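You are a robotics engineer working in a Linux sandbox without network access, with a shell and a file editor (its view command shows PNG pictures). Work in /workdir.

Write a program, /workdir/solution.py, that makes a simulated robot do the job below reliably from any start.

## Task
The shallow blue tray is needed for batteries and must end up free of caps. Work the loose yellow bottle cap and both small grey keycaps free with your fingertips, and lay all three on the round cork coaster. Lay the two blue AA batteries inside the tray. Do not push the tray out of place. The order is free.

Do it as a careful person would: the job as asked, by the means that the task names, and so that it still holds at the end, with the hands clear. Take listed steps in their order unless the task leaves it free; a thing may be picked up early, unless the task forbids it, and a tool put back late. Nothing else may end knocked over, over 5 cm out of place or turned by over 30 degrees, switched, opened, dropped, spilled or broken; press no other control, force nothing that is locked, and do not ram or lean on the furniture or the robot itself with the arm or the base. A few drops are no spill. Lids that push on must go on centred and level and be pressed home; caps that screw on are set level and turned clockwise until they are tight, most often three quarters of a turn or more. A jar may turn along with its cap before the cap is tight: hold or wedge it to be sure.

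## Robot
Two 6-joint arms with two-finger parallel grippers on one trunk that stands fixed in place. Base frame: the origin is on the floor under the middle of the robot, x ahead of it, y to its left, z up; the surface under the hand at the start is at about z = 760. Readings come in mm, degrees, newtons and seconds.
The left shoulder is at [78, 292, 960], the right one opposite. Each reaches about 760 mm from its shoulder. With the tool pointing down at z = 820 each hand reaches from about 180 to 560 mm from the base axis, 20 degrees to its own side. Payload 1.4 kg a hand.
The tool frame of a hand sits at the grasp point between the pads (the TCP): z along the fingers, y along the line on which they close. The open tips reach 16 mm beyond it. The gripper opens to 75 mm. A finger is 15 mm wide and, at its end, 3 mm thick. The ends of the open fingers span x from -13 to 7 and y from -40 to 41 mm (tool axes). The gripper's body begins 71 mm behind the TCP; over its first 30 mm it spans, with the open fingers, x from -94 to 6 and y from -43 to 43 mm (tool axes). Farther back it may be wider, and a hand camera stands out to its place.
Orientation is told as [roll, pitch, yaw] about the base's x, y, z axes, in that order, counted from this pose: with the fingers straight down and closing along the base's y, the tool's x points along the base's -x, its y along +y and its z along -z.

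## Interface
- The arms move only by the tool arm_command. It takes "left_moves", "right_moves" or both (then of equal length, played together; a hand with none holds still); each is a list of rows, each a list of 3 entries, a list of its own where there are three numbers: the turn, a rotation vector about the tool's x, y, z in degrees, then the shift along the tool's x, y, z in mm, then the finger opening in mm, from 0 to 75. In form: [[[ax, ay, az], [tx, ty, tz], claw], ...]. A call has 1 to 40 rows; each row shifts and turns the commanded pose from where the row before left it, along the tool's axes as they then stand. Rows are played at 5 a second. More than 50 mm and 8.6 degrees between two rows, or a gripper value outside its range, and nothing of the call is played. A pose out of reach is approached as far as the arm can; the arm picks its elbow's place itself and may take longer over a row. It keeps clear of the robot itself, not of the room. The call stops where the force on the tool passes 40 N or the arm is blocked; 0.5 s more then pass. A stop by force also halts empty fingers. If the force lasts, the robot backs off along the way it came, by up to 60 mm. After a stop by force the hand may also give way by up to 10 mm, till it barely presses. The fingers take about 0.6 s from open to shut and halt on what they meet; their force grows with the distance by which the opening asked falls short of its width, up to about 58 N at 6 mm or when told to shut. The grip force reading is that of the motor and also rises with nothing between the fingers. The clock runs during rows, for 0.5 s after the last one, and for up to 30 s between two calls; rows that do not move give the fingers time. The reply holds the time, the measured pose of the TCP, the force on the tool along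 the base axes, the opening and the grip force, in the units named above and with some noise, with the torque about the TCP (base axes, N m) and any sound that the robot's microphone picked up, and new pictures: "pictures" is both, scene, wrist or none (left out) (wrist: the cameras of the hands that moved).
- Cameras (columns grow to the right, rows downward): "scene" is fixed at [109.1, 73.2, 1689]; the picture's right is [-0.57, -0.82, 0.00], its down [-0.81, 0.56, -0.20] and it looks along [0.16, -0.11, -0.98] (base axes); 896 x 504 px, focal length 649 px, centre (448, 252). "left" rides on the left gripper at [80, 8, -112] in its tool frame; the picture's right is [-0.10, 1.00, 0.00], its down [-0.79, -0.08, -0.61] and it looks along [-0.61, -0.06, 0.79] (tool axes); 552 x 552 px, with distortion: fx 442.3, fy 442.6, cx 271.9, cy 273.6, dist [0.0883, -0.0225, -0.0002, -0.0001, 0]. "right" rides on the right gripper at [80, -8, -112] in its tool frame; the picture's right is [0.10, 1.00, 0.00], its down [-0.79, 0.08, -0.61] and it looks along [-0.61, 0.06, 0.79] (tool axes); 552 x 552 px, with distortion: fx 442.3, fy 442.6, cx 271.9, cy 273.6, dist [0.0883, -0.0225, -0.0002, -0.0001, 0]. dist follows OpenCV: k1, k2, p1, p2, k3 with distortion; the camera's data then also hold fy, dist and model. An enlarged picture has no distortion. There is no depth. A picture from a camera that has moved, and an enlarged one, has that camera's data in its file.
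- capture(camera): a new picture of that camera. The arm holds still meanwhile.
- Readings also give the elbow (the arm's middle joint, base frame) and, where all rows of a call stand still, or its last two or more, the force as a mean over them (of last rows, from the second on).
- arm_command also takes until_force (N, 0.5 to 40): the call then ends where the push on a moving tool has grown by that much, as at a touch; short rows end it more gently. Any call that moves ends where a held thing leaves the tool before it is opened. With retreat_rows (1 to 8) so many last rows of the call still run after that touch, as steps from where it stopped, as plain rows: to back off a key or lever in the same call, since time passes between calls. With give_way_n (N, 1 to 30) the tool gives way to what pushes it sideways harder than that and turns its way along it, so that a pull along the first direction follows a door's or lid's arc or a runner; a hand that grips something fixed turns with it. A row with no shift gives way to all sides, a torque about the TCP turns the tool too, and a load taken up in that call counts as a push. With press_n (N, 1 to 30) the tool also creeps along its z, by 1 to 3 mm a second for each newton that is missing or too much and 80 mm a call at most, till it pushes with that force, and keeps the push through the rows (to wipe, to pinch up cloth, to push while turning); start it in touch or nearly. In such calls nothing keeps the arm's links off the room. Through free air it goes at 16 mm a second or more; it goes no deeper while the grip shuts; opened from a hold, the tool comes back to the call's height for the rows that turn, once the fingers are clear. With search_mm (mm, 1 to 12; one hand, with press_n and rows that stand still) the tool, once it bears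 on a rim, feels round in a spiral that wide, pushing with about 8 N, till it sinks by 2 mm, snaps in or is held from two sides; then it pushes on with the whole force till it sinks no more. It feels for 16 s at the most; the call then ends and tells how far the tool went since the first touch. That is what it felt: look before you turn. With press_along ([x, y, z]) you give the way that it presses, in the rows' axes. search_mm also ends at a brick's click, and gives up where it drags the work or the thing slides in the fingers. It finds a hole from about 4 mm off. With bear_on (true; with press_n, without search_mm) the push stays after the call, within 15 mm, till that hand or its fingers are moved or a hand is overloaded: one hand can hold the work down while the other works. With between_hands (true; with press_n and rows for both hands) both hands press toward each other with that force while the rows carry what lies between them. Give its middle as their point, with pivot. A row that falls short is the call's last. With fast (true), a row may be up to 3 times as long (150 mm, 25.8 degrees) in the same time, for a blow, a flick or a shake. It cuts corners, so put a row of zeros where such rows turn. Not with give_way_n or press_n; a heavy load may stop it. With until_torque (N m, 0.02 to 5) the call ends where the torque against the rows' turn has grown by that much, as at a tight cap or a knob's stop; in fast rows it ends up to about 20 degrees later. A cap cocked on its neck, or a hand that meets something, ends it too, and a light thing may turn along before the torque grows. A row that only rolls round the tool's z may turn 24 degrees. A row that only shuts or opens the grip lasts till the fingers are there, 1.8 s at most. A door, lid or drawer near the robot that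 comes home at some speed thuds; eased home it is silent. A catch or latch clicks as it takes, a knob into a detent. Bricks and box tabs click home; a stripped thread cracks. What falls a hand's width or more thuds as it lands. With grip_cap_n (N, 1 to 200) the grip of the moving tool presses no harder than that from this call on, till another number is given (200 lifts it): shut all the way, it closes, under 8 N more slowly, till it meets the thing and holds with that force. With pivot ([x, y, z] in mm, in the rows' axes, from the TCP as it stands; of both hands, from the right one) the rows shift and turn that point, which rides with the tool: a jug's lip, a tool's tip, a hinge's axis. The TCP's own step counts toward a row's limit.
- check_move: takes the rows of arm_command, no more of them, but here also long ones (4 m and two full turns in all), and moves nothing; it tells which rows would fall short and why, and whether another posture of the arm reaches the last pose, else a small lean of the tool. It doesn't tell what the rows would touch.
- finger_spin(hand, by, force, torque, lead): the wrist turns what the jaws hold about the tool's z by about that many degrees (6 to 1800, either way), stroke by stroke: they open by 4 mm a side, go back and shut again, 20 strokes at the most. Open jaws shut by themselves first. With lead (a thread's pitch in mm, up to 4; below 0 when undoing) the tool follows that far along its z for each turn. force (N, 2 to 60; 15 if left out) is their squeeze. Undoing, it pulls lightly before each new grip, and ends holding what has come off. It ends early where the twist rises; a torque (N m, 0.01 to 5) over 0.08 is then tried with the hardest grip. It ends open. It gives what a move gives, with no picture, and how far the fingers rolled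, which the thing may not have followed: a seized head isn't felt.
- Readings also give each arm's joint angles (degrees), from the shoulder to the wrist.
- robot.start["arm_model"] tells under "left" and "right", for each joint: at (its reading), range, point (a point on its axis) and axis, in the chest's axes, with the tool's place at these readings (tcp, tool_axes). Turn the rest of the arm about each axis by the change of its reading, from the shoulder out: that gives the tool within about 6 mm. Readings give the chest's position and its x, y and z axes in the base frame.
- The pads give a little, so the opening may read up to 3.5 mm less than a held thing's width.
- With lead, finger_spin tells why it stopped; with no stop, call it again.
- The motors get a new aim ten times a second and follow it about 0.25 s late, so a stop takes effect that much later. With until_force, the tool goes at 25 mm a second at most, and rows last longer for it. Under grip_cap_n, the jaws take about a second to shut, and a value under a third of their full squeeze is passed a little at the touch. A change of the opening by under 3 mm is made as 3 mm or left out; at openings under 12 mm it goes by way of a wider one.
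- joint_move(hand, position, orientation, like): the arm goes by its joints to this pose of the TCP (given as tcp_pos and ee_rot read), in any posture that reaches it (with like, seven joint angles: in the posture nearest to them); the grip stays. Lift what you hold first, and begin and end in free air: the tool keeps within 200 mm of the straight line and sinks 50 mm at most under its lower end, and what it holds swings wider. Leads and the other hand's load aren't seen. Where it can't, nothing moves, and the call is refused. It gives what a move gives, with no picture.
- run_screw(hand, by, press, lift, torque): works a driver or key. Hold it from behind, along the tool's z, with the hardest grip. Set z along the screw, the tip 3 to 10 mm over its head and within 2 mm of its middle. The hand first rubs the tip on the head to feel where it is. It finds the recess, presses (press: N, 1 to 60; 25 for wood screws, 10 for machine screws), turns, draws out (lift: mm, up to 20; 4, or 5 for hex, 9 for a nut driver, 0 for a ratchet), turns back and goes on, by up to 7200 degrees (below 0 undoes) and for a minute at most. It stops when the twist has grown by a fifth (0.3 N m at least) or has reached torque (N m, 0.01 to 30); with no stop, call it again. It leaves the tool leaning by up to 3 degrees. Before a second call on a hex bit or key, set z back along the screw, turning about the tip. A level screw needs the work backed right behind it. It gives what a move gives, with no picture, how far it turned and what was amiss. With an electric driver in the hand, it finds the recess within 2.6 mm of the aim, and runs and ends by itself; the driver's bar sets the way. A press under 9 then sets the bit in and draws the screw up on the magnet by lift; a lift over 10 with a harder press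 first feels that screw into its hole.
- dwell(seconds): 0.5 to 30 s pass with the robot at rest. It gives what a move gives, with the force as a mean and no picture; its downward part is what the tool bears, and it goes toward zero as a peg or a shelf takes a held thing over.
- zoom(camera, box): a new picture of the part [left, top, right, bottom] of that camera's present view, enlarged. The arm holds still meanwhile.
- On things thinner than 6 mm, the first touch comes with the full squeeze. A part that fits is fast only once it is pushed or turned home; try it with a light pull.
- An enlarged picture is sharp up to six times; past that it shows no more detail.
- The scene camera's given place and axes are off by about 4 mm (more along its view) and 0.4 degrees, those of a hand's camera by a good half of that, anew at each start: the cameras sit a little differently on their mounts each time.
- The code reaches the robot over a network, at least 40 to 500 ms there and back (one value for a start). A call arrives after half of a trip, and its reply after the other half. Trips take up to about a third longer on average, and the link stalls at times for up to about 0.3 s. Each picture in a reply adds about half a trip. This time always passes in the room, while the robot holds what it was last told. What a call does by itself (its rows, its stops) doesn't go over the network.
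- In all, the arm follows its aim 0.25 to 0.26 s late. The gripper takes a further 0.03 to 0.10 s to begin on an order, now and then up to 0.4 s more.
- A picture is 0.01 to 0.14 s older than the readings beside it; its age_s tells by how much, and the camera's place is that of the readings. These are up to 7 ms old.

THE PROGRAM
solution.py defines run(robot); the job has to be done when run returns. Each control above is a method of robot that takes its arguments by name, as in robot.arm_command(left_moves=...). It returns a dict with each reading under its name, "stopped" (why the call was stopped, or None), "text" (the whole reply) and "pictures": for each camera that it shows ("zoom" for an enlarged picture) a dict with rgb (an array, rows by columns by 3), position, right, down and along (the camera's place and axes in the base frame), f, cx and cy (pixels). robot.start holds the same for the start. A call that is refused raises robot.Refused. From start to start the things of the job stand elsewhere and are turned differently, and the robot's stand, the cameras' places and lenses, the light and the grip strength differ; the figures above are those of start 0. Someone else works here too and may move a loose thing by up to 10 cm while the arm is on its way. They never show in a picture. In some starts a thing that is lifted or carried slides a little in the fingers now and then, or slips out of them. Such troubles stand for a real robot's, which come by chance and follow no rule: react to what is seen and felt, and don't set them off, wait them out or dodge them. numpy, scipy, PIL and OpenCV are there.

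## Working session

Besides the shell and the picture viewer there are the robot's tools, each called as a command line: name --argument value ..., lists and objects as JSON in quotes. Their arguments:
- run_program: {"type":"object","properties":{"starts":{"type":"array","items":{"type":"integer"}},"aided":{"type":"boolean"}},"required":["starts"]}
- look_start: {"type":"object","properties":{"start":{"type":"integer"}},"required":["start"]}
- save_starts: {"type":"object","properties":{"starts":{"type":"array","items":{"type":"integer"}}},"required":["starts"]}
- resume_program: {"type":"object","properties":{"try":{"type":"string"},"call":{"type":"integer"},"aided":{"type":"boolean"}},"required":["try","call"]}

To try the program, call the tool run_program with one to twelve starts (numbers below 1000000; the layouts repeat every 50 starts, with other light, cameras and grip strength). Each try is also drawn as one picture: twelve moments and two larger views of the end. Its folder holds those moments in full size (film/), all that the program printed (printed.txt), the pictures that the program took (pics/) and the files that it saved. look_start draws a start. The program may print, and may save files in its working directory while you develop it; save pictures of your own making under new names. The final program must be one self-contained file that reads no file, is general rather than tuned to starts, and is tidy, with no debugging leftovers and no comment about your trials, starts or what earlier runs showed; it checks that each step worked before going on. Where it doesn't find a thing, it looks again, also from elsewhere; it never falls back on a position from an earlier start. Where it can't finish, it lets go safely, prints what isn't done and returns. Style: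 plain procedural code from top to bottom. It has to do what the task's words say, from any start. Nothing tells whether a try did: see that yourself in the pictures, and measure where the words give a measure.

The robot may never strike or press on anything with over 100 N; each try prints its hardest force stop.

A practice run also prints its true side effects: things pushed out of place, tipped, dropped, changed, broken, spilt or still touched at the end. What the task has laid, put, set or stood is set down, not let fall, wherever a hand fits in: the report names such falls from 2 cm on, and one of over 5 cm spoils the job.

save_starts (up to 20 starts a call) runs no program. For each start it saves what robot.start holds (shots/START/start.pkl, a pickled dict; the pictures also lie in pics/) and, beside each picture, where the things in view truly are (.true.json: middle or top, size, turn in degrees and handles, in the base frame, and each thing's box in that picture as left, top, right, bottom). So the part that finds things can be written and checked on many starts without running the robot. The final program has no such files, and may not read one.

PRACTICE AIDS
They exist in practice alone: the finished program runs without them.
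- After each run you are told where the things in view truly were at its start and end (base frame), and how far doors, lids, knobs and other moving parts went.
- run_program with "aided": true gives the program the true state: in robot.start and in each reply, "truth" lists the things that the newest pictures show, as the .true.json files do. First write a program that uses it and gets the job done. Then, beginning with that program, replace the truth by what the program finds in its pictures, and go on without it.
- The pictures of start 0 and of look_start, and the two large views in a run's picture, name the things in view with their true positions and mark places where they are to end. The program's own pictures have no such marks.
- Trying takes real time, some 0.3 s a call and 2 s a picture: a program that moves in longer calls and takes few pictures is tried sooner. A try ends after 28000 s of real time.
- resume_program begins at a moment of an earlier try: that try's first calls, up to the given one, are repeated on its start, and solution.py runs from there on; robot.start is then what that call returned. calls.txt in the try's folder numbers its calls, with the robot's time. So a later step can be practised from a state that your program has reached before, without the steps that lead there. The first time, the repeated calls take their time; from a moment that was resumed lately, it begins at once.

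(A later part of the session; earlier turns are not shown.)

View /workdir/dev/v.png

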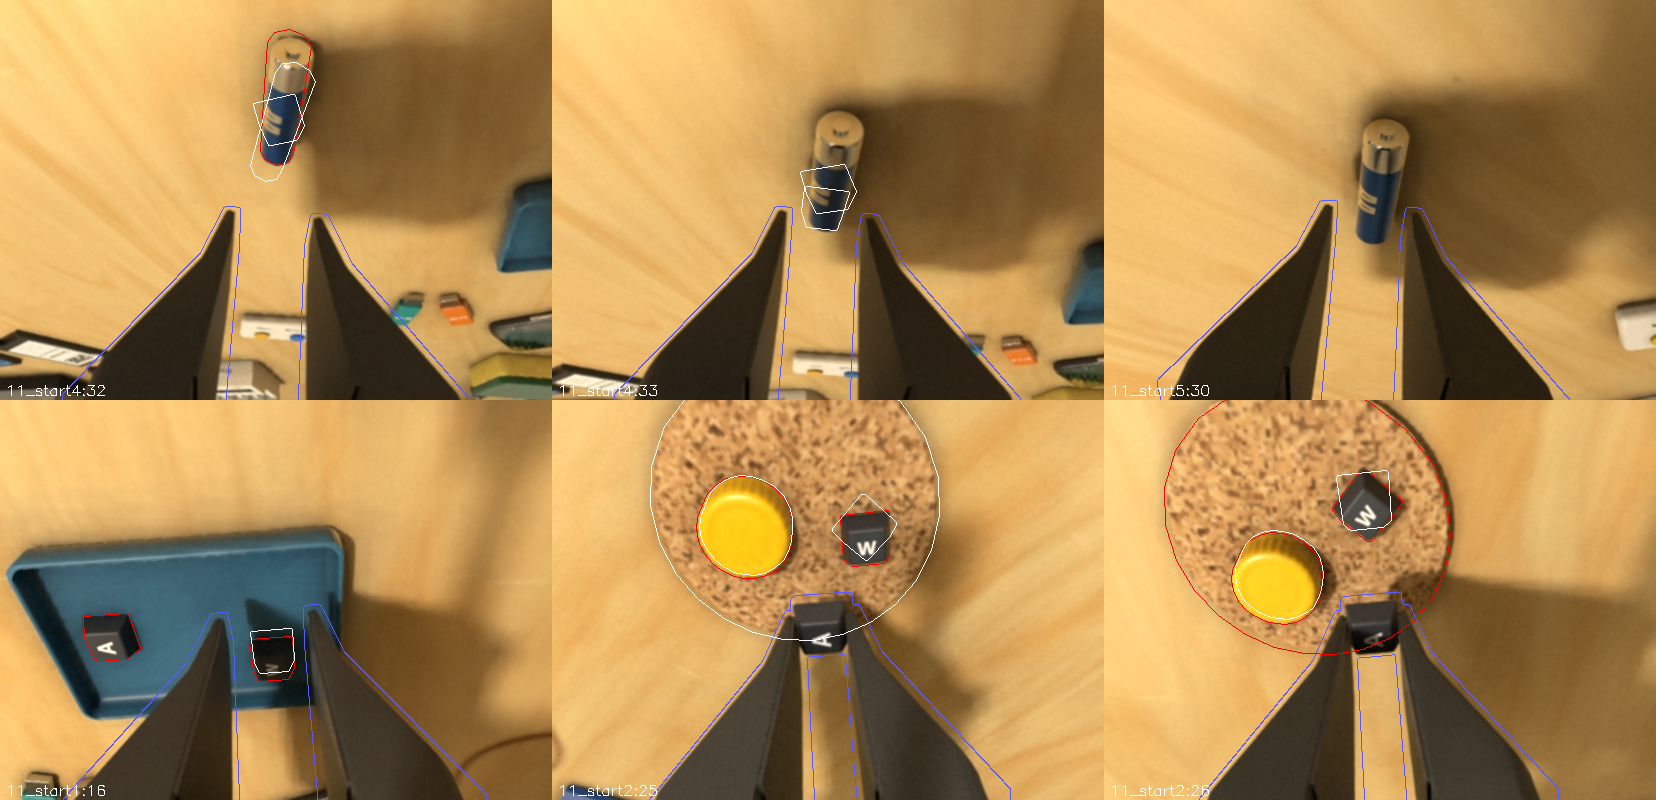

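```bash
cd /workdir && ls && wc -l src/*.py dev/hook.py && cat src/a_geometry.py
```

```text
dev
pics
runs
shots
solution.py
src
start0
  207 src/a_geometry.py
  395 src/b_vision.py
  105 src/c_motion.py
  209 src/d_survey.py
  108 src/e_plan.py
  154 src/f_job.py
   53 dev/hook.py
 1231 total
"""Moves the bottle cap and both keycaps from the blue tray to the cork coaster, then lays both batteries in the tray.

The scene camera tells roughly where things are, and the hand cameras place them exactly. The tray's rim serves as the
gauge for each arm's joint offsets, and the fingertips as the gauge for each hand camera's mount.
Units are mm, degrees and newtons. A thing's pose is (x, y, yaw) on the desk; a hand's pose is (position, tool axes).
"""
from functools import lru_cache
from itertools import product

import cv2
import numpy as np
from scipy.optimize import least_squares
from scipy.spatial.transform import Rotation

DESK = 760.0
FLOOR = {'desk': DESK, 'tray': DESK + 3.6, 'coaster': DESK + 6.0}
TRAY_WALL = 4.5
PLAN_LEVEL = DESK + 9.0
SLEEVE = 37.5
SLEEVE_RADIUS = 6.8
WOOD = np.array([215.0, 170.0, 100.0])
CORK_TINT = np.array([1.0, -1.37, 0.4])

# Length, width, height and corner radius of each kind of thing, and how many of it there are.
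SIZE = {'tray': (75.0, 110.0, 14.0, 6.0), 'coaster': (100.0, 100.0, 6.0, 50.0), 'cap': (31.5, 31.5, 13.0, 15.75),
        'battery': (50.5, 14.4, 14.4, 1.0), 'keycap': (18.0, 18.0, 9.0, 1.0)}
COUNT = {'tray': 1, 'coaster': 1, 'cap': 1, 'battery': 2, 'keycap': 2}
GOAL = {'cap': 'coaster', 'keycap': 'coaster', 'battery': 'tray'}

# A finger's cross-sections from the tip up: z, front x, back x and thickness in the tool frame.
FINGER = np.array([[16.0, 6.0, -6.0, 2.8], [-11.7, 6.6, -27.8, 7.2], [-60.0, 7.5, -68.0, 26.5]])
GRIP_POINT = np.array([2.0, 0.0, 13.0])
GRIP_FORCE = 14.0
RELEASE_GAP = 3.5
AMPLE_ROOM = 7.0
TIP_GAP = 3.2
APPROACH = 55.0
HOVER = 20.0
CARRY = 26.0
LEANS = (5, 12, 19, 26, 33, 40)

FINGERS_DOWN = np.diag([-1.0, 1.0, -1.0])
JOINTS = [0, 1, 3, 4, 5, 6]
FAST, STEADY, SLOW = 45.0, 25.0, 8.0
FRICTION_LAG = np.array([0.15, 0.68, 0.45, 0.33, 0.2, 0.22])
OFFSET_SPREAD = np.array([1.0, 1.5, 2.0, 2.5, 1.5, 3.0])
TCP_SPREAD = 7.0
ELBOW_UP = np.array([0.0, 45.0, 80.0, 35.0, 90.0, 0.0])
JOINT_MARGIN = np.array([[10, 10], [10, 10], [27, 12], [12, 14], [25, 25], [10, 10]])


# ---------------------------------------------------------------- geometry

def rotation(vector):
    return cv2.Rodrigues(np.radians(np.array(vector, float)))[0]


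def tool_axes(yaw, lean=0.0, roll=0.0):
    """Fingers down, with their tips leaning forward by lean and to the left by roll, all turned by yaw."""
    return rotation([0, 0, yaw]) @ rotation([roll, 0, 0]) @ rotation([0, -lean, 0]) @ FINGERS_DOWN


def turn_between(axes, other):
    """The rotation vector, in the first axes, that leads to the other ones."""
    return Rotation.from_matrix(axes.T @ other).as_rotvec(degrees=True)


def raised(pose, height):
    return pose[0] + [0, 0, height], pose[1]


def apart(a, b):
    return float(np.hypot(a[0] - b[0], a[1] - b[1]))


def wrapped(angle, period=360.0):
    return (angle + period / 2) % period - period / 2


def to_world(pose, points, foot=0.0):
    return np.asarray(points, float) @ rotation([0, 0, pose[2]]).T + [pose[0], pose[1], foot]


def to_local(pose, points):
    return (np.asarray(points, float)[..., :2] - pose[:2]) @ rotation([0, 0, pose[2]])[:2, :2]


def box_distance(points, half, radius):
    """Signed distance of points from a rounded box about the origin; below zero inside."""
    beyond = np.abs(points) - (np.asarray(half) - radius)
    return np.linalg.norm(np.maximum(beyond, 0), axis=-1) + np.minimum(beyond.max(axis=-1), 0) - radius


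def distance_from(thing, points):
    length, width, _, radius = SIZE[thing['kind']]
    return box_distance(to_local(thing['pose'], points), (length / 2, width / 2), radius)


def contour(kind, z=0.0, inset=0.0):
    """A thing's outline at one height, in its own frame."""
    length, width, _, radius = SIZE[kind]
    angles = np.radians((np.linspace(0, 90, 7) + 90 * np.arange(4)[:, None]).ravel())
    corners = np.repeat([[1, 1], [-1, 1], [-1, -1], [1, -1]], 7, axis=0)
    radius = max(radius - inset, 1.0)
    points = corners * (np.array([length, width]) / 2 - inset - radius) + radius * np.c_[np.cos(angles), np.sin(angles)]
    return np.c_[points, np.full(len(points), z)]


def solid(kind):
    """Points whose convex hull is the thing."""
    if kind == 'battery':
        length, width = SIZE[kind][:2]
        return np.array([(x, width / 2 * np.cos(angle), width / 2 * (1 + np.sin(angle)))
                         for x in np.linspace(-length / 2, length / 2, 7) for angle in np.radians(range(0, 360, 45))])
    layers = {'tray': [(14, 1), (13.7, 0.3), (13, 0), (0, 0)], 'cap': [(13, 2.8), (12.2, 0.9), (10.2, 0), (0, 0)],
              'keycap': [(9, 2.7), (0, 0.3)], 'coaster': [(6, 0), (0, 0)]}
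    return np.vstack([contour(kind, z, inset) for z, inset in layers[kind]])


def finger_points(opening, side, levels, across=2):
    """Points on the inner and outer face of one finger at the given tool z levels."""
    points = []
    for z in levels:
        front, back, thickness = (np.interp(-z, -FINGER[:, 0], FINGER[:, k]) for k in (1, 2, 3))
        points += [(x, side * (opening / 2 + y), z) for x in np.linspace(front, back, across) for y in (0, thickness)]
    return np.array(points)


# ---------------------------------------------------------------- kinematics

def make_arm(start, name):
    model = start['arm_model'][name]
    part = {key: np.array(model[key], float)[JOINTS] for key in ('at', 'range', 'point', 'axis')}
    arm = {'name': name, 'zero': part['at'], 'range': part['range'], 'points': part['point'],
           'axes': part['axis'] / np.linalg.norm(part['axis'], axis=1, keepdims=True),
           'chest': np.array(start['chest position'], float), 'tcp': np.array(model['tcp'], float),
           'tool': Rotation.from_matrix(np.transpose(model['tool_axes'])).as_matrix(),
           'offsets': np.zeros(6), 'mount': np.zeros(3), 'sag': np.zeros(6),
           'side': 1 if name == 'left' else -1, 'opening': 75.0, 'load': None, 'parked': False, 'gauged': False,
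           'mount_gauged': False}
    take_readings(arm, start)
    shift = forward(arm, ELBOW_UP)[2][:3] / TCP_SPREAD
    arm['doubt'] = np.linalg.inv(np.diag(OFFSET_SPREAD ** -2) + shift.T @ shift)
    arm['aim'] = arm['joints']
    return arm


def take_readings(arm, reply):
    name = arm['name']
    axes = Rotation.from_euler('xyz', reply[name + '_ee_rot'], degrees=True).as_matrix() @ FINGERS_DOWN
    read = np.array(reply[name + '_tcp_pos'], float), axes
    arm['joints'] = inverse(arm, read, np.array(reply[name + '_joint angles'], float)[JOINTS])[0]
    arm['width'] = reply[name + '_width']
    arm['lift_force'] = reply[name + '_contact_force'][2]


def forward(arm, joints):
    """The TCP's position, the tool's axes, and the TCP's shift and turn for a degree of each joint."""
    turn, shift, axes, points = np.eye(3), arm['chest'], [], []
    for axis, point, angle in zip(arm['axes'], arm['points'], joints - arm['zero']):
        axes.append(turn @ axis)
        points.append(turn @ point + shift)
        step = rotation(axis * angle)
        shift = shift + turn @ (point - step @ point)
        turn = turn @ step
    position = turn @ arm['tcp'] + shift
    return position, turn @ arm['tool'], np.hstack([np.radians(np.cross(axes, position - points)), axes]).T


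def inverse(arm, pose, joints):
    """Joint angles for a pose, and whether they reach it."""
    weight = np.array([1, 1, 1, 3.5, 3.5, 3.5])
    for _ in range(30):
        position, axes, jacobian = forward(arm, joints)
        error = weight * np.r_[pose[0] - position, axes @ turn_between(axes, pose[1])]
        if np.linalg.norm(error) < 0.02:
            return joints, True
        jacobian = weight[:, None] * jacobian
        step = np.linalg.solve(jacobian.T @ jacobian + 0.01 * np.eye(6), jacobian.T @ error)
        joints = joints + step * min(1.0, 25 / np.abs(step).max())
    return joints, False


def hand_pose(arm):
    """Where the hand truly is: the readings, corrected by the joint offsets."""
    return forward(arm, arm['joints'] + arm['offsets'])[:2]


def bearing(arm, point):
    """The direction of a point from the arm's first axis."""
    way = np.asarray(point)[:2] - (arm['chest'] + arm['points'][0])[:2]
    return np.degrees(np.arctan2(way[1], way[0]))


def joints_for(arm, pose):
    """Elbow-up joint angles for a pose, and whether they reach it."""
    way = bearing(arm, pose[0])
    twist = wrapped(np.degrees(np.arctan2(-pose[1][0, 1], pose[1][1, 1])) - way)
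    return inverse(arm, pose, ELBOW_UP + [-arm['side'] * way, 0, 0, 0, 0, arm['side'] * twist])


def strain(arm, pose):
    """What it costs to take a pose: a stretched arm moves coarsely, and a pose out of reach costs without end."""
    joints, reached = joints_for(arm, pose)
    joints = joints - arm['offsets']
    spare = np.c_[joints - arm['range'][:, 0], arm['range'][:, 1] - joints]
    return 0.1 * max(0.0, 55 - joints[2]) if reached and (spare > JOINT_MARGIN).all() else np.inf
```

```bash
cd /workdir && cat src/b_vision.py
```

```text
# ---------------------------------------------------------------- cameras

def make_camera(picture):
    return {'position': np.array(picture['position'], float),
            'axes': np.array([picture['right'], picture['down'], picture['along']], float),
            'focal': np.array([picture['f'], picture.get('fy', picture['f'])]),
            'centre': np.array([picture['cx'], picture['cy']]), 'bend': picture.get('dist', (0.0, 0.0))[:2]}


def project(camera, points):
    seen = (points - camera['position']) @ camera['axes'].T
    flat = seen[..., :2] / np.maximum(seen[..., 2:], 1.0)
    square = np.minimum((flat ** 2).sum(axis=-1, keepdims=True), 1.5)
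    return flat * (1 + camera['bend'][0] * square + camera['bend'][1] * square ** 2) * camera['focal'] + camera['centre']


def camera_on_tool(arm, picture):
    """A hand camera's place in its tool's frame."""
    position, axes, _ = forward(arm, arm['joints'])
    camera = make_camera(picture)
    return dict(camera, position=(camera['position'] - position) @ axes + arm['mount'], axes=camera['axes'] @ axes)


def camera_in_world(arm, on_tool, offsets):
    position, axes, _ = forward(arm, arm['joints'] + offsets)
    return dict(on_tool, position=position + axes @ on_tool['position'], axes=on_tool['axes'] @ axes.T)


def sample(image, pixels, outside=np.nan):
    pixels = pixels.astype(np.float32)
    return cv2.remap(image, pixels[..., 0], pixels[..., 1], cv2.INTER_LINEAR, borderValue=(outside,) * 3)


def blur(image, sigma):
    return cv2.GaussianBlur(image.astype(np.float32), (0, 0), sigma)


def disc(diameter):
    return cv2.getStructuringElement(cv2.MORPH_ELLIPSE, (int(diameter) | 1,) * 2)


def ramp(values, zero, one):
    return np.clip((values - zero) / (one - zero), 0, 1)


def blueness(rgb):
    return (rgb[..., 2] - rgb[..., 0]) / (rgb[..., 2] + rgb[..., 0] + 10)


def wood_colour(rgb):
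    """The desk's colour where it is lit, by which a camera's pictures are balanced."""
    pixels = blur(rgb, 1.5).reshape(-1, 3)
    pixels = pixels[(blueness(pixels) < -0.23) & (pixels[:, 0] < 252) & (pixels[:, 1] > 0.65 * pixels[:, 0])]
    if len(pixels) < 1000:
        return WOOD
    return np.median(pixels[pixels[:, 1] >= np.median(pixels[:, 1])], axis=0)


def hand_mask(arm, on_tool, shape):
    """Where a hand hides the desk from its own camera."""
    parts = [finger_points(arm['width'], side, FINGER[k:k + 2, 0]) for side in (-1, 1) for k in (0, 1)]
    if arm['load']:
        parts.append(arm['load']['hull'])
    mask = np.zeros(shape, np.uint8)
    for part in parts:
        cv2.fillConvexPoly(mask, cv2.convexHull(project(on_tool, part).round().astype(np.int32)), 1)
    mask[int(0.75 * shape[0]):] = 1
    return cv2.dilate(mask, np.ones((9, 9), np.uint8))


def arms_mask(arms, camera, shape):
    """Where the arms may hide the desk from the scene camera."""
    mask = np.zeros(shape, np.uint8)
    for arm in arms:
        position, axes = hand_pose(arm)
        for z in np.linspace(-220, -25, 8):
            centre = position + axes @ [-30, 0, z]
            depth = (centre - camera['position']) @ camera['axes'][2]
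            if depth > 100:
                pixel = project(camera, centre).round().astype(int).tolist()
                cv2.circle(mask, pixel, int(65 * camera['focal'][0] / depth), 1, -1)
    return mask


def make_view(picture, camera, hidden, middle, span):
    """A colour-balanced picture of a part of the desk, with a map for each kind of thing of what looks like it."""
    sharp = blur(picture['rgb'] * (WOOD / wood_colour(picture['rgb'])), 0.8)
    rgb = blur(sharp, 0.8)
    blue = blueness(rgb)
    green_red = (rgb[..., 1] + 3) / (rgb[..., 0] + 3)
    green_blue = (rgb[..., 1] + 3) / (rgb[..., 2] + 3)
    red = (np.log((rgb + 5) / (WOOD + 5)) @ CORK_TINT).astype(np.float32)
    red -= np.median(np.r_[red[(blue < -0.25) & (rgb[..., 1] > 50)], 0])
    maps = {'tray': ramp(blue, -0.15, 0.05) * ramp(green_blue, 1.3, 1.12) * ramp(green_blue, 0.7, 0.82),
            'coaster': ramp(blue, -0.2, -0.28) * ramp(red, 0.03, 0.055) * ramp(red, 0.25, 0.18),
            'cap': ramp(green_blue, 2.0, 2.6) * ramp(green_red, 0.58, 0.66),
            'battery': ramp(blue, -0.03, 0.09) * ramp(green_blue, 0.92, 0.76),
            'keycap': ramp(blue, -0.3, -0.2) * ramp(blue, 0.1, 0.0) * ramp(rgb[..., 1], 150, 110)}
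    maps['ground'] = np.maximum(maps['tray'], ramp(blue, -0.2, -0.28) * ramp(rgb[..., 1], 35, 60))
    yellow = ramp(green_blue, 2.4, 4.2)
    laden = cv2.dilate(np.maximum(yellow, maps['keycap']), disc(5))
    return {'camera': camera, 'sharp': sharp, 'blue': blue, 'red': red, 'yellow': yellow, 'laden': laden, 'maps': maps,
            'clear': (1 - hidden).astype(np.float32), 'middle': middle, 'span': span}


def hand_view(arm, picture):
    on_tool = camera_on_tool(arm, picture)
    camera = camera_in_world(arm, on_tool, arm['offsets'])
    position, axes = hand_pose(arm)
    middle = position + axes[:, 2] * (DESK - position[2]) / axes[2, 2]
    sight = 0.55 * np.linalg.norm(camera['position'] - middle)
    hidden = hand_mask(arm, on_tool, picture['rgb'].shape[:2])
    view = make_view(picture, camera, hidden, middle[:2], (sight + 60, sight + 60))
    view['maps']['battery'] *= 1 - 0.8 * view['maps']['tray']
    return dict(view, on_tool=on_tool, sight=sight)


def scene_view(arms, picture):
    camera = make_camera(picture)
    return make_view(picture, camera, arms_mask(arms, camera, picture['rgb'].shape[:2]), (400, 0), (260, 440))


# ---------------------------------------------------------------- finding things

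def without_large_patches(likeness, width, area):
    """Drops from a map the patches that are too large to be the thing."""
    mask = cv2.morphologyEx((blur(likeness, 1.0) > 0.5).astype(np.uint8), cv2.MORPH_OPEN, disc(0.6 * width))
    _, labels, stats, _ = cv2.connectedComponentsWithStats(mask)
    large = (stats[labels, cv2.CC_STAT_AREA] > 4 * area) & (labels > 0)
    return likeness * (cv2.dilate(large.astype(np.uint8), disc(0.6 * width)) == 0)


def seen_share(view, thing):
    """How much of a thing's place shows in a view."""
    rim = contour(thing['kind'], 8.0, -1.0)
    points = to_world(thing['pose'], np.vstack([rim, (rim + np.roll(rim, 1, axis=0)) * [0.35, 0.35, 0.5]]), DESK)
    return float(sample(view['clear'], project(view['camera'], points)[None], 0.0).mean())


def spot(view, kind):
    """Rough poses of things of one kind, by matching their footprint on a plan of the desk."""
    cell = 1.25
    xs, ys = (np.arange(middle - half, middle + half, cell) for middle, half in zip(view['middle'], view['span']))
    level = DESK + 3 if kind == 'coaster' else PLAN_LEVEL
    grid = np.stack(np.meshgrid(xs, ys, [level], indexing='ij'), axis=-1)[:, :, 0]
    pixels = project(view['camera'], grid)
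    clear = sample(view['clear'], pixels, 0.0) > 0.99
    ground = sample(view['maps']['ground'], pixels, 0.0) * clear
    length, width, _, radius = SIZE[kind]
    length = SLEEVE if kind == 'battery' else length
    likeness = sample(view['maps'][kind], pixels, 0.0) * clear
    if kind == 'coaster':
        clear &= sample(view['laden'], pixels, 0.0) < 0.5
    holes = {'battery': 7, 'keycap': 7, 'tray': 36}.get(kind, 0)
    likeness = cv2.morphologyEx(likeness, cv2.MORPH_CLOSE, disc(holes / cell))
    likeness = without_large_patches(likeness, min(width, 30) / cell, length * width / cell ** 2)
    likeness = np.where(clear, likeness, 0.45 if kind == 'coaster' else 0.2).astype(np.float32)

    def zones(pose, points):
        edge = box_distance(to_local(pose, points), (length / 2, width / 2), radius)
        return edge < 0, (edge > 2) & (edge < 8)

    extent = int(0.7 * max(length, width) / cell) + 6
    steps = np.arange(-extent, extent + 1) * cell
    patch = np.stack(np.meshgrid(steps, steps, indexing='ij'), axis=-1)
    yaws = {'tray': np.arange(-90, 90, 6), 'battery': np.arange(-90, 90, 12)}.get(kind, [0])
    matches = []
    for yaw in yaws:
        inside, around = zones(np.array([0, 0, yaw]), patch)
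        matches.append(cv2.filter2D(likeness, -1, inside / inside.sum() - around / around.sum()))
    match, best_yaw = np.max(matches, axis=0), np.argmax(matches, axis=0)
    found = []
    while len(found) < COUNT[kind] + 3 and match.max() > 0.25:
        peak = np.unravel_index(match.argmax(), match.shape)
        thing = {'kind': kind, 'pose': np.r_[grid[peak][:2], yaws[best_yaw[peak]]], 'rests_on': 'desk'}
        inside, around = zones(thing['pose'], grid)
        score = likeness[inside & clear].sum() / ((inside & clear).sum() + 1) - likeness[around].mean()
        edge = distance_from(thing, grid)
        alone = ground[(edge > 5) & (edge < 10)].mean()
        found.append(dict(thing, score=float(score), alone=float(alone), seen=seen_share(view, thing)))
        match[edge < 0.35 * width] = 0
    return found


def silhouette(camera, points):
    """Samples of a convex body's outline: its points in space, and the outward directions in the picture."""
    pixels = project(camera, points)
    hull = cv2.convexHull(pixels.astype(np.float32), returnPoints=False)[:, 0]
    samples, normals = [], []
    for a, b in zip(hull, np.roll(hull, -1)):
        run = pixels[b] - pixels[a]
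        length = np.linalg.norm(run)
        normal = np.array([run[1], -run[0]]) / (length + 1e-9)
        normal *= np.sign(normal @ (pixels[a] - pixels.mean(axis=0)))
        count = int(length / 3 + 0.6)
        for share in (np.arange(count) + 0.5) / max(count, 1):
            samples.append(points[a] + share * (points[b] - points[a]))
            normals.append(normal)
    return np.reshape(samples, (-1, 3)), np.reshape(normals, (-1, 2))


def trace_edges(view, likeness, pixels, normals, reach):
    """The edge along each normal, where the likeness drops: its pixel, and whether there is one."""
    def along(image, shifts):
        return sample(image, pixels[:, None] + normals[:, None] * shifts[..., None])

    shifts = np.arange(-reach - 2.5, reach + 2.6, 0.5)
    profile = along(likeness, shifts)
    drop = np.nan_to_num(profile[:, :-10] - profile[:, 10:]) * (1 - 0.3 * (shifts[5:-5] / reach) ** 2)
    rough = shifts[5:-5][drop.argmax(axis=1)]
    near = np.arange(-3, 3.1, 0.25)
    colours = np.nan_to_num(along(view['sharp'], rough[:, None] + near))
    change = colours[:, -1] - colours[:, 0]
    change -= 0.75 * change.mean(axis=1, keepdims=True)
    slope = np.diff((colours * change[:, None]).sum(axis=2), axis=1)
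    slope = np.maximum(slope - 0.5 * slope.max(axis=1, keepdims=True), 0)
    exact = rough + slope @ (near[1:] - 0.125) / (slope.sum(axis=1) + 1e-9)
    return pixels + normals * exact[:, None], drop.max(axis=1) > 0.3


def fit_outline(view, likeness, camera, outline, guess, spread, reaches):
    """Fits a model to the edges in a picture.

    camera(values) is the camera in the model's frame, and outline(values) gives samples of the model and their normals.
    The values are held to the guess by the matrix spread. Gives the values, their covariance, and the number of samples
    that lie on an edge with their share of those in view.
    """
    values, doubt, hits, share = guess, spread @ spread.T, 0, 0.0
    for reach in reaches:
        samples, normals = outline(values)
        if len(samples) < 8:
            return guess, doubt, 0, 0.0
        pixels = project(camera(values), samples)
        in_view = np.isfinite(sample(likeness, pixels[None])[0])
        edges, traced = trace_edges(view, likeness, pixels, normals, reach)
        if traced.sum() < 8:
            return guess, doubt, 0, 0.0
        samples, normals, edges = samples[traced], normals[traced], edges[traced]

        def misfit(scaled):
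            miss = ((project(camera(guess + spread @ scaled), samples) - edges) * normals).sum(axis=1) / (reach / 5)
            return np.r_[np.sign(miss) * np.sqrt(np.log1p(miss ** 2)), scaled]

        fit = least_squares(misfit, np.linalg.solve(spread, values - guess), method='lm', max_nfev=300)
        values = guess + spread @ fit.x
        doubt = spread @ np.linalg.inv(fit.jac.T @ fit.jac) @ spread.T
        hits = int((np.abs(fit.fun[:len(samples)]) < 1.3).sum())
        share = hits / max(in_view.sum(), 1)
    return values, doubt, hits, share


def visible(view, likeness):
    return np.where(view['clear'] > 0, likeness, np.nan).astype(np.float32)


def shifted(camera, pose, foot):
    """The camera as it stands in a thing's own frame."""
    turn = rotation([0, 0, pose[2]])
    return dict(camera, position=(camera['position'] - [pose[0], pose[1], foot]) @ turn, axes=camera['axes'] @ turn)


def gauge_mount(arm, view):
    """Finds by the fingertips how the hand camera sits on its mount."""
    likeness = 2 * (view['blue'] - np.log(view['sharp'][..., 1] + 5))
    likeness[view['blue'] > 0.03] = np.nan

    def camera(shift):
        return dict(view['on_tool'], position=view['on_tool']['position'] + shift)

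    def outline(shift):
        parts = [silhouette(camera(shift), finger_points(arm['width'], side, FINGER[:2, 0])) for side in (-1, 1)]
        samples, normals = (np.vstack(part) for part in zip(*parts))
        return samples[samples[:, 2] > 0], normals[samples[:, 2] > 0]

    shift, _, hits, share = fit_outline(view, likeness, camera, outline, np.zeros(3), 3.0 * np.eye(3), (16, 8, 4))
    if hits > 50 and share > 0.8:
        arm['mount'] = arm['mount'] + shift
        arm['mount_gauged'] = True


def gauge_on_tray(arm, view, guesses, yaw_spread):
    """Fits the tray's rim and the arm's joint offsets together. Gives the tray's pose, or None if no guess fits."""
    def camera(values):
        return shifted(camera_in_world(arm, view['on_tool'], values[3:]), values[:3], DESK)

    def outline(values):
        samples, normals = silhouette(camera(values), solid('tray'))
        return samples[samples[:, 2] > 9], normals[samples[:, 2] > 9]

    def surprise(fit):
        return np.linalg.norm(np.linalg.solve(spread[3:, 3:], fit[0][3:] - arm['offsets']))

    spread = np.diag([15.0, 15.0, yaw_spread, 0, 0, 0, 0, 0, 0])
    spread[3:, 3:] = np.linalg.cholesky(arm['doubt'] + 0.07 ** 2 * np.eye(6))
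    likeness = visible(view, ramp(view['blue'], -0.15, 0.05))
    fits = [fit_outline(view, likeness, camera, outline, np.r_[guess, arm['offsets']], spread, (24, 12, 5, 3))
            for guess in guesses]
    fits = [fit for fit in fits if fit[2] >= 45 and fit[3] >= 0.7 and surprise(fit) < 7]
    if not fits:
        return None
    values, doubt, _, _ = min(fits, key=surprise)
    arm['offsets'], arm['doubt'] = values[3:], doubt[3:, 3:]
    view['camera'] = camera_in_world(arm, view['on_tool'], arm['offsets'])
    return values[:3]


def closeness(view, thing):
    """How many times larger a thing looks than from the usual distance."""
    return max(1.0, 220 / np.linalg.norm(view['camera']['position'] - [*thing['pose'][:2], DESK]))


def fit_coaster(view, thing):
    """Fits the coaster's rim, and gives the share of it that shows."""
    def camera(place):
        return shifted(view['camera'], np.r_[place, 0.0], DESK)

    def outline(place):
        return silhouette(camera(place), solid('coaster'))

    likeness = visible(view, np.where(view['laden'] < 0.5, ramp(blur(view['red'], 1.0), -0.01, 0.1), np.nan))
    place, _, hits, share = fit_outline(view, likeness, camera, outline, thing['pose'][:2], 8.0 * np.eye(2),
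                                        closeness(view, thing) * np.array([18, 9, 7]))
    thing['pose'] = np.r_[place, 0.0]
    return share * (hits > 30)


def fit_cap(view, thing):
    """Fits the outline of the bottle cap or a keycap, and gives the share of it that shows."""
    kind = thing['kind']
    if kind == 'keycap':
        likeness = view['maps'][kind] - 0.8 * np.log(view['sharp'].max(axis=2) + 5)
    else:
        likeness = ramp(view['blue'], 0.1, -0.3) if thing['rests_on'] == 'tray' else view['yellow']

    def camera(pose):
        return shifted(view['camera'], pose, FLOOR[thing['rests_on']])

    def outline(pose):
        return silhouette(camera(pose), solid(kind))

    reaches = [9 * closeness(view, thing), 5, 4]
    fits = [fit_outline(view, visible(view, likeness), camera, outline, np.r_[thing['pose'][:2], yaw],
                        np.diag([5.0, 5.0, 25.0 if kind == 'keycap' else 0.1]), reaches)
            for yaw in ((0, 30, 60) if kind == 'keycap' else (0,))]
    thing['pose'], _, _, share = max(fits, key=lambda fit: fit[2])
    return share


def sleeve_frame(camera):
    """For a camera in a battery's frame: the ways from the axis toward the camera and square to that."""
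    toward = camera['position'] * [0, 1, 1]
    toward /= np.linalg.norm(toward)
    return toward, np.cross(toward, [1, 0, 0])


def battery_middle(view, camera, on_tray):
    """How far along its axis a battery's middle lies, from its blue sleeve and the silver band at one end of that."""
    toward, across = sleeve_frame(camera)
    along = np.arange(-50, 50.1, 0.5)
    angles = np.radians(np.linspace(-40, 40, 9))[:, None, None]
    surface = along[:, None] * [1, 0, 0] + SIZE['battery'][1] / 2 * (np.cos(angles) * toward + np.sin(angles) * across)
    pixels = project(camera, surface)
    sleeve = np.percentile(sample(view['maps']['battery'], pixels, 0.0), 70, axis=0)
    offset = np.abs(along[:, None] - along) - SLEEVE / 2
    match = ((offset < 0) * 1.0 - ((offset > 0) & (offset < 6))) @ sleeve
    middle = along[np.argmax(np.where(np.abs(along) < 19, match, -np.inf))]
    blue = np.median(sample(view['blue'], pixels, 0.1 if on_tray else -0.4), axis=0)
    ends = [np.median(blue[np.abs(along - middle - side * (SLEEVE / 2 + 6)) < 4]) for side in (-1, 1)]
    band = 1 if (ends[1] < ends[0]) == on_tray else -1
    return middle + band * 5.8


def fit_battery(view, thing):
    """Fits the flanks of a battery's sleeve, then finds its middle. Gives the share of the flanks that shows."""
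    radius = SIZE['battery'][1] / 2

    def camera(pose):
        return shifted(view['camera'], pose, FLOOR[thing['rests_on']] + radius)

    def outline(pose):
        seen_from = camera(pose)
        across = sleeve_frame(seen_from)[1]
        sides = np.repeat([-1, 1], 21)[:, None]
        samples = np.tile(np.linspace(-13, 13, 21), 2)[:, None] * [1, 0, 0] + sides * SLEEVE_RADIUS * across
        run = project(seen_from, samples + [1, 0, 0]) - project(seen_from, samples)
        normals = run[:, ::-1] * [1, -1] / np.linalg.norm(run, axis=1, keepdims=True)
        outward = project(seen_from, samples + sides * across) - project(seen_from, samples)
        return samples, normals * np.sign((normals * outward).sum(axis=1, keepdims=True))

    on_tray = thing['rests_on'] == 'tray'
    likeness = view['maps']['battery'] if on_tray else ramp(view['blue'], -0.3, -0.05)
    pose, _, _, share = fit_outline(view, visible(view, likeness), camera, outline, thing['pose'],
                                    np.diag([3.0, 3.0, 15.0]), closeness(view, thing) * np.array([10, 7, 6]))
    thing['pose'] = np.r_[to_world(pose, [battery_middle(view, camera(pose), on_tray), 0, 0])[:2], pose[2]]
    return share
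```

```bash
cd /workdir && cat src/c_motion.py src/d_survey.py
```

```text
# ---------------------------------------------------------------- moving

def best_reached(arm, ways, height):
    """The way with the most merit, once its strain is taken off; it has to be in reach from a height above, too."""
    best = None
    for way in sorted(ways, key=lambda way: -way['merit']):
        least = best['merit'] + 0.1 if best else -np.inf
        if way['merit'] <= least:
            break
        merit = way['merit'] - strain(arm, way['pose'])
        if merit > least and strain(arm, raised(way['pose'], height)) < np.inf:
            best = dict(way, merit=merit)
    return best


def rows_to(arm, aim, pace):
    """Rows along a straight line from the arm's present aim to a new one. The tool turns as the joints would turn it."""
    def turns(count):
        axes = [forward(arm, joints)[1] for joints in np.linspace(arm['aim'], aim, count + 1)]
        return [(before, turn_between(before, after)) for before, after in zip(axes, axes[1:])]

    way = forward(arm, aim)[0] - forward(arm, arm['aim'])[0]
    turn = 10 * max(np.linalg.norm(vector) for _, vector in turns(10))
    count = int(min(max(np.linalg.norm(way) / pace, turn / 7) + 1, 38))
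    return [[vector.tolist(), (way @ axes / count).tolist(), arm['opening']] for axes, vector in turns(count)]


def still_rows(arm, count):
    return [[[0.0, 0.0, 0.0], [0.0, 0.0, 0.0], arm['opening']]] * count


def play(robot, arm, rows, **options):
    """Plays rows and tells whether they ran to their end. If not, the robot aims anew at where the hand is."""
    gentle = arm['load'] or arm['opening'] == 0
    reply = robot.arm_command(**{arm['name'] + '_moves': rows}, grip_cap_n=GRIP_FORCE if gentle else 200, **options)
    take_readings(arm, reply)
    arm['picture'] = reply['pictures'].get(arm['name'])
    arm['parked'] = False
    if reply['stopped'] or 'out of reach' in reply['text']:
        arm['aim'] = arm['joints']
        return False
    return True


def move(robot, arm, pose, pace=FAST, may_touch=False):
    """Takes the hand to a pose. Each joint is aimed past its goal by as much as friction and sag hold it back."""
    wanted = joints_for(arm, pose)[0] - arm['offsets']
    change = wanted - arm['joints']
    aim = np.where(np.abs(change) > 0.08, wanted + np.sign(change) * FRICTION_LAG + arm['sag'], arm['aim'])
    rows = rows_to(arm, aim, pace) + still_rows(arm, 1)
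    arm['aim'] = aim
    arrived = play(robot, arm, rows)
    if arrived and not may_touch:
        trust = 0.8 * (np.abs(change) > 0.08) if pace <= SLOW else 0.35 * (np.abs(change) > 1.5)
        arm['sag'] = arm['sag'] + trust * np.clip(wanted - arm['joints'], -0.6, 0.6)
    return arrived


def set_fingers(robot, arm, opening):
    """Opens or shuts the fingers. That shakes the joints, so these are first relieved of their lead."""
    aim = arm['aim'] + np.clip(arm['joints'] + arm['sag'] - arm['aim'], -FRICTION_LAG, FRICTION_LAG)
    rows = rows_to(arm, aim, SLOW) + still_rows(arm, 2)
    arm['aim'], arm['opening'] = aim, float(opening)
    play(robot, arm, rows + still_rows(arm, 6))


def lower(robot, arm, pose, deeper=()):
    """Goes straight down to a pose in steps, and on by the deeper ones, till the hand bears on something.

    Gives the height that is left over.
    """
    for height in (17.0, 13.0):
        move(robot, arm, raised(pose, height), SLOW)
    for _ in range(3):
        if apart(hand_pose(arm)[0], pose[0]) > 1.8:
            move(robot, arm, raised(pose, 13.0), SLOW)
    for height in (7.0, 3.0, 0.0, *deeper):
        arrived = move(robot, arm, raised(pose, height), SLOW, may_touch=height <= 0)
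        left_over = hand_pose(arm)[0][2] - pose[0][2]
        if not arrived or left_over > height + (4.0 if height >= 0 else 2.0):
            break
    return left_over


def rise(robot, arm, height):
    """Goes straight up till the fingertips are that high over the desk."""
    pose = hand_pose(arm)
    short = DESK + height - tip_height(pose, arm['width'])
    if short > 5:
        move(robot, arm, raised(pose, short), SLOW)


def park(robot, arm):
    if not arm['parked']:
        rise(robot, arm, 40.0)
        arm['opening'] = 75.0
        arm['parked'] = move(robot, arm, (np.array([230.0, 310.0 * arm['side'], 980.0]), tool_axes(0.0)))


def make_way(robot, world, arm):
    for other in world['arms']:
        if other is not arm and not other['load']:
            park(robot, other)


# ---------------------------------------------------------------- keeping track of things

def known(world, kind):
    return [thing for thing in world['things'] if thing['kind'] == kind]


def missing(world, kind):
    held = [arm for arm in world['arms'] if arm['load'] and arm['load']['kind'] == kind]
    return COUNT[kind] - len(known(world, kind)) - len(held)


def contents(world, holder):
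    return [thing for thing in world['things'] if thing['rests_on'] == holder['kind']]


def forget(world, thing):
    """Drops a thing from the records, along with what lies on it."""
    for other in contents(world, thing) + [thing]:
        world['things'] = [kept for kept in world['things'] if kept is not other]
        world['last_place'][other['kind']] = other['pose'][:2]


def relocate(world, thing, pose):
    """Notes that a thing has just been seen at a pose. What lies on it goes along."""
    for other in contents(world, thing):
        place = to_world(pose, np.r_[to_local(thing['pose'], other['pose']), 0.0])
        other['pose'] = np.r_[place[:2], other['pose'][2] + pose[2] - thing['pose'][2]]
    thing.update(pose=pose, just_seen=True, checked=True)


def support_at(world, pose):
    for thing in known(world, 'tray') + known(world, 'coaster'):
        if distance_from(thing, pose[:2]) < 0:
            return thing['kind']
    return 'desk'


def is_home(world, thing):
    """Whether a thing lies wholly on the coaster or inside the tray, as the job asks."""
    rim = to_world(thing['pose'], contour(thing['kind']))
    return any(distance_from(goal, rim).max() < 0 for goal in known(world, GOAL[thing['kind']]))


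def track_tray(world, arm, view):
    """Gauges the arm on the tray if that is in view, and tells whether it was."""
    for tray in known(world, 'tray'):
        seen = seen_share(view, tray) * (apart(tray['pose'], view['middle']) < view['sight'])
        pose = gauge_on_tray(arm, view, [tray['pose']], 1.5) if seen > 0.3 and arm['gauged'] else None
        if pose is not None:
            relocate(world, tray, pose)
            return True
        if seen < 0.6:
            return False
        tray['checked'] = False
    for tray in spot(view, 'tray'):
        likely = tray['seen'] > 0.7 and tray['score'] > 0.4 and tray['alone'] > 0.5
        pose = gauge_on_tray(arm, view, [tray['pose'], tray['pose'] + [0, 0, 90]], 8.0) if likely else None
        if pose is not None:
            for old in known(world, 'tray'):
                forget(world, old)
            world['things'].append(tray)
            relocate(world, tray, pose)
            return True
    return False


def measure(world, view, kind):
    """The things of one kind near the middle of a view, each with its exact pose and a quality from 0 to 1."""
    found = []
    for thing in spot(view, kind):
        if thing['seen'] < (0.5 if kind == 'coaster' else 0.85) or apart(thing['pose'], view['middle']) > view['sight']:
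            continue
        if kind != 'coaster':
            thing['rests_on'] = support_at(world, thing['pose'])
            ray = view['camera']['position'] - [*thing['pose'][:2], PLAN_LEVEL]
            thing['pose'][:2] += ray[:2] / ray[2] * (FLOOR[thing['rests_on']] + SIZE[kind][2] / 2 - PLAN_LEVEL)
        share = {'coaster': fit_coaster, 'battery': fit_battery}.get(kind, fit_cap)(view, thing)
        thing['quality'] = min(0.3 * thing['score'] + 0.7 * share, 2 * thing['score'] - 0.1)
        if thing['quality'] > 0.45:
            found.append(thing)
    found.sort(key=lambda thing: -thing['quality'])
    return [thing for k, thing in enumerate(found) if all(distance_from(other, thing['pose']) > 3 for other in found[:k])]


def is_new(world, thing):
    """Whether a find is sure enough, and is neither part of a known thing nor something refuted before."""
    kind = thing['kind']
    overlaps = any(distance_from(other, thing['pose'][:2]) < 4 for other in world['things'] if other['kind'] in GOAL)
    refuted = any(other['kind'] == kind and apart(other['pose'], thing['pose']) < 12 for other in world['refuted'])
    stray = kind == 'keycap' and thing['rests_on'] == 'desk'
    sure = thing['quality'] > 0.6 + 0.08 * (refuted + stray)
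    return sure and (kind == 'coaster' or thing['alone'] > (0.8 if stray else 0.5) and not overlaps)


def track(world, view, kind):
    """Updates the known things of a kind from a view, doubts those that should show and don't, and adds missing ones."""
    found = measure(world, view, kind)
    pairs = sorted(product(known(world, kind), found), key=lambda pair: apart(pair[0]['pose'], pair[1]['pose']))
    for thing, find in pairs:
        near = apart(thing['pose'], find['pose']) < (40 if find['quality'] > 0.72 or kind == 'coaster' else 10)
        if near and not thing['just_seen'] and not find.get('matched'):
            relocate(world, thing, find['pose'])
            thing['rests_on'], find['matched'] = find['rests_on'], True
    for thing in known(world, kind):
        in_sight = apart(thing['pose'], view['middle']) < view['sight'] - 15 and seen_share(view, thing) > 0.97
        if in_sight and not thing['just_seen']:
            thing['checked'] = False
    last_place = world['last_place'].get(kind, view['middle'])
    for find in sorted(found, key=lambda find: apart(find['pose'], last_place) / 600 - find['quality']):
        if missing(world, kind) and not find.get('matched') and is_new(world, find):
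            world['things'].append(find)
            relocate(world, find, find['pose'])


def look(robot, world, arm):
    """Learns what a hand's camera shows. Tells whether the tray was gauged."""
    play(robot, arm, still_rows(arm, 1), pictures='wrist')
    if not arm['mount_gauged'] and not arm['load']:
        gauge_mount(arm, hand_view(arm, arm['picture']))
    for thing in world['things']:
        thing['just_seen'] = False
    view = hand_view(arm, arm['picture'])
    gauged = track_tray(world, arm, view)
    if arm['gauged']:
        for kind in ('coaster', 'battery', 'cap', 'keycap'):
            track(world, view, kind)
    return gauged


def viewpoint(arm, point, distance, twist=0.0, least_lean=0.0):
    """A pose that points the fingers at a place on the desk from some distance, or None if there is none."""
    ways = []
    for lean in np.arange(least_lean, 46.0, 5.0):
        axes = tool_axes(bearing(arm, point) + twist, lean)
        position = np.array([point[0], point[1], DESK + 8]) - axes @ (GRIP_POINT + [0, 0, distance])
        ways.append({'pose': (position, axes), 'merit': -0.1 * lean})
    best = best_reached(arm, ways, 0.0)
    return best and best['pose']


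def look_at(robot, world, arm, point, distance=130.0, twist=0.0, least_lean=0.0):
    pose = viewpoint(arm, point, distance, twist, least_lean)
    if pose is None:
        return False
    make_way(robot, world, arm)
    rise(robot, arm, 35.0)
    if not arm['load']:
        arm['opening'] = 75.0
    move(robot, arm, pose)
    return look(robot, world, arm)


def arm_for(world, point):
    """The arm to look at a place with: a loaded one, else the one on its side, or near the middle the one that is out."""
    busy = [arm for arm in world['arms'] if arm['load'] or not arm['parked'] and point[1] * arm['side'] > -90]
    return busy[0] if busy else world['arms'][0 if point[1] > 0 else 1]


def inspect(robot, world, thing):
    """Looks straight at a thing, from two sides if need be, and forgets it if it does not show."""
    arm = arm_for(world, thing['pose'])
    thing['checked'] = False
    for twist, least_lean in ((0, 0), (40, 15)):
        look_at(robot, world, arm, thing['pose'], 60.0 if arm['load'] else 120.0, twist, least_lean)
        if thing['checked'] or not any(other is thing for other in world['things']):
            return
    forget(world, thing)
    world['refuted'].append(thing)


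def leads(robot, world, kind):
    """Places where the scene camera shows something like the thing, the likeliest first."""
    for arm in world['arms']:
        if not arm['load']:
            park(robot, arm)
    view = scene_view(world['arms'], robot.capture(camera='scene')['pictures']['scene'])
    found = [thing for thing in spot(view, kind) if thing['score'] > 0.25 and thing['alone'] > 0.5]
    return [thing['pose'][:2] for thing in sorted(found, key=lambda thing: -thing['score'] * thing['alone'])]


def search(robot, world, kind):
    """Looks for missing things of a kind where one last was, where the scene camera suggests, then all over the desk."""
    def look_through(points, distance):
        for point in points:
            if missing(world, kind) and all(apart(point, thing['pose']) > 20 for thing in known(world, kind)):
                look_at(robot, world, arm_for(world, point), point, distance)

    last_place = world['last_place'].get(kind)
    if last_place is not None:
        look_through([last_place], 170.0)
    if missing(world, kind):
        look_through(leads(robot, world, kind), 150.0)
    sweep = [(x, y) for y in (-330, -110, 110, 330) for x in (220, 320, 420, 520, 620)]
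    centre = (400, -200 if kind == 'battery' else 100) if last_place is None else last_place
    look_through(sorted(sweep, key=lambda point: apart(point, centre)), 190.0)
    return not missing(world, kind)


def gauge(robot, world, arm):
    """Looks at the tray from three sides, which tells the arm's joint offsets."""
    views = 0
    for twist, least_lean, distance in ((0, 0, 150), (35, 25, 110), (-35, 15, 110), (0, 30, 130), (15, 5, 130)):
        if views < 3 and (known(world, 'tray') or search(robot, world, 'tray')):
            tray = known(world, 'tray')[0]
            views += look_at(robot, world, arm, tray['pose'], distance, twist, least_lean)
            arm['gauged'] = views > 0
            if not tray['checked'] and any(other is tray for other in world['things']):
                inspect(robot, world, tray)
    return arm['gauged']
```

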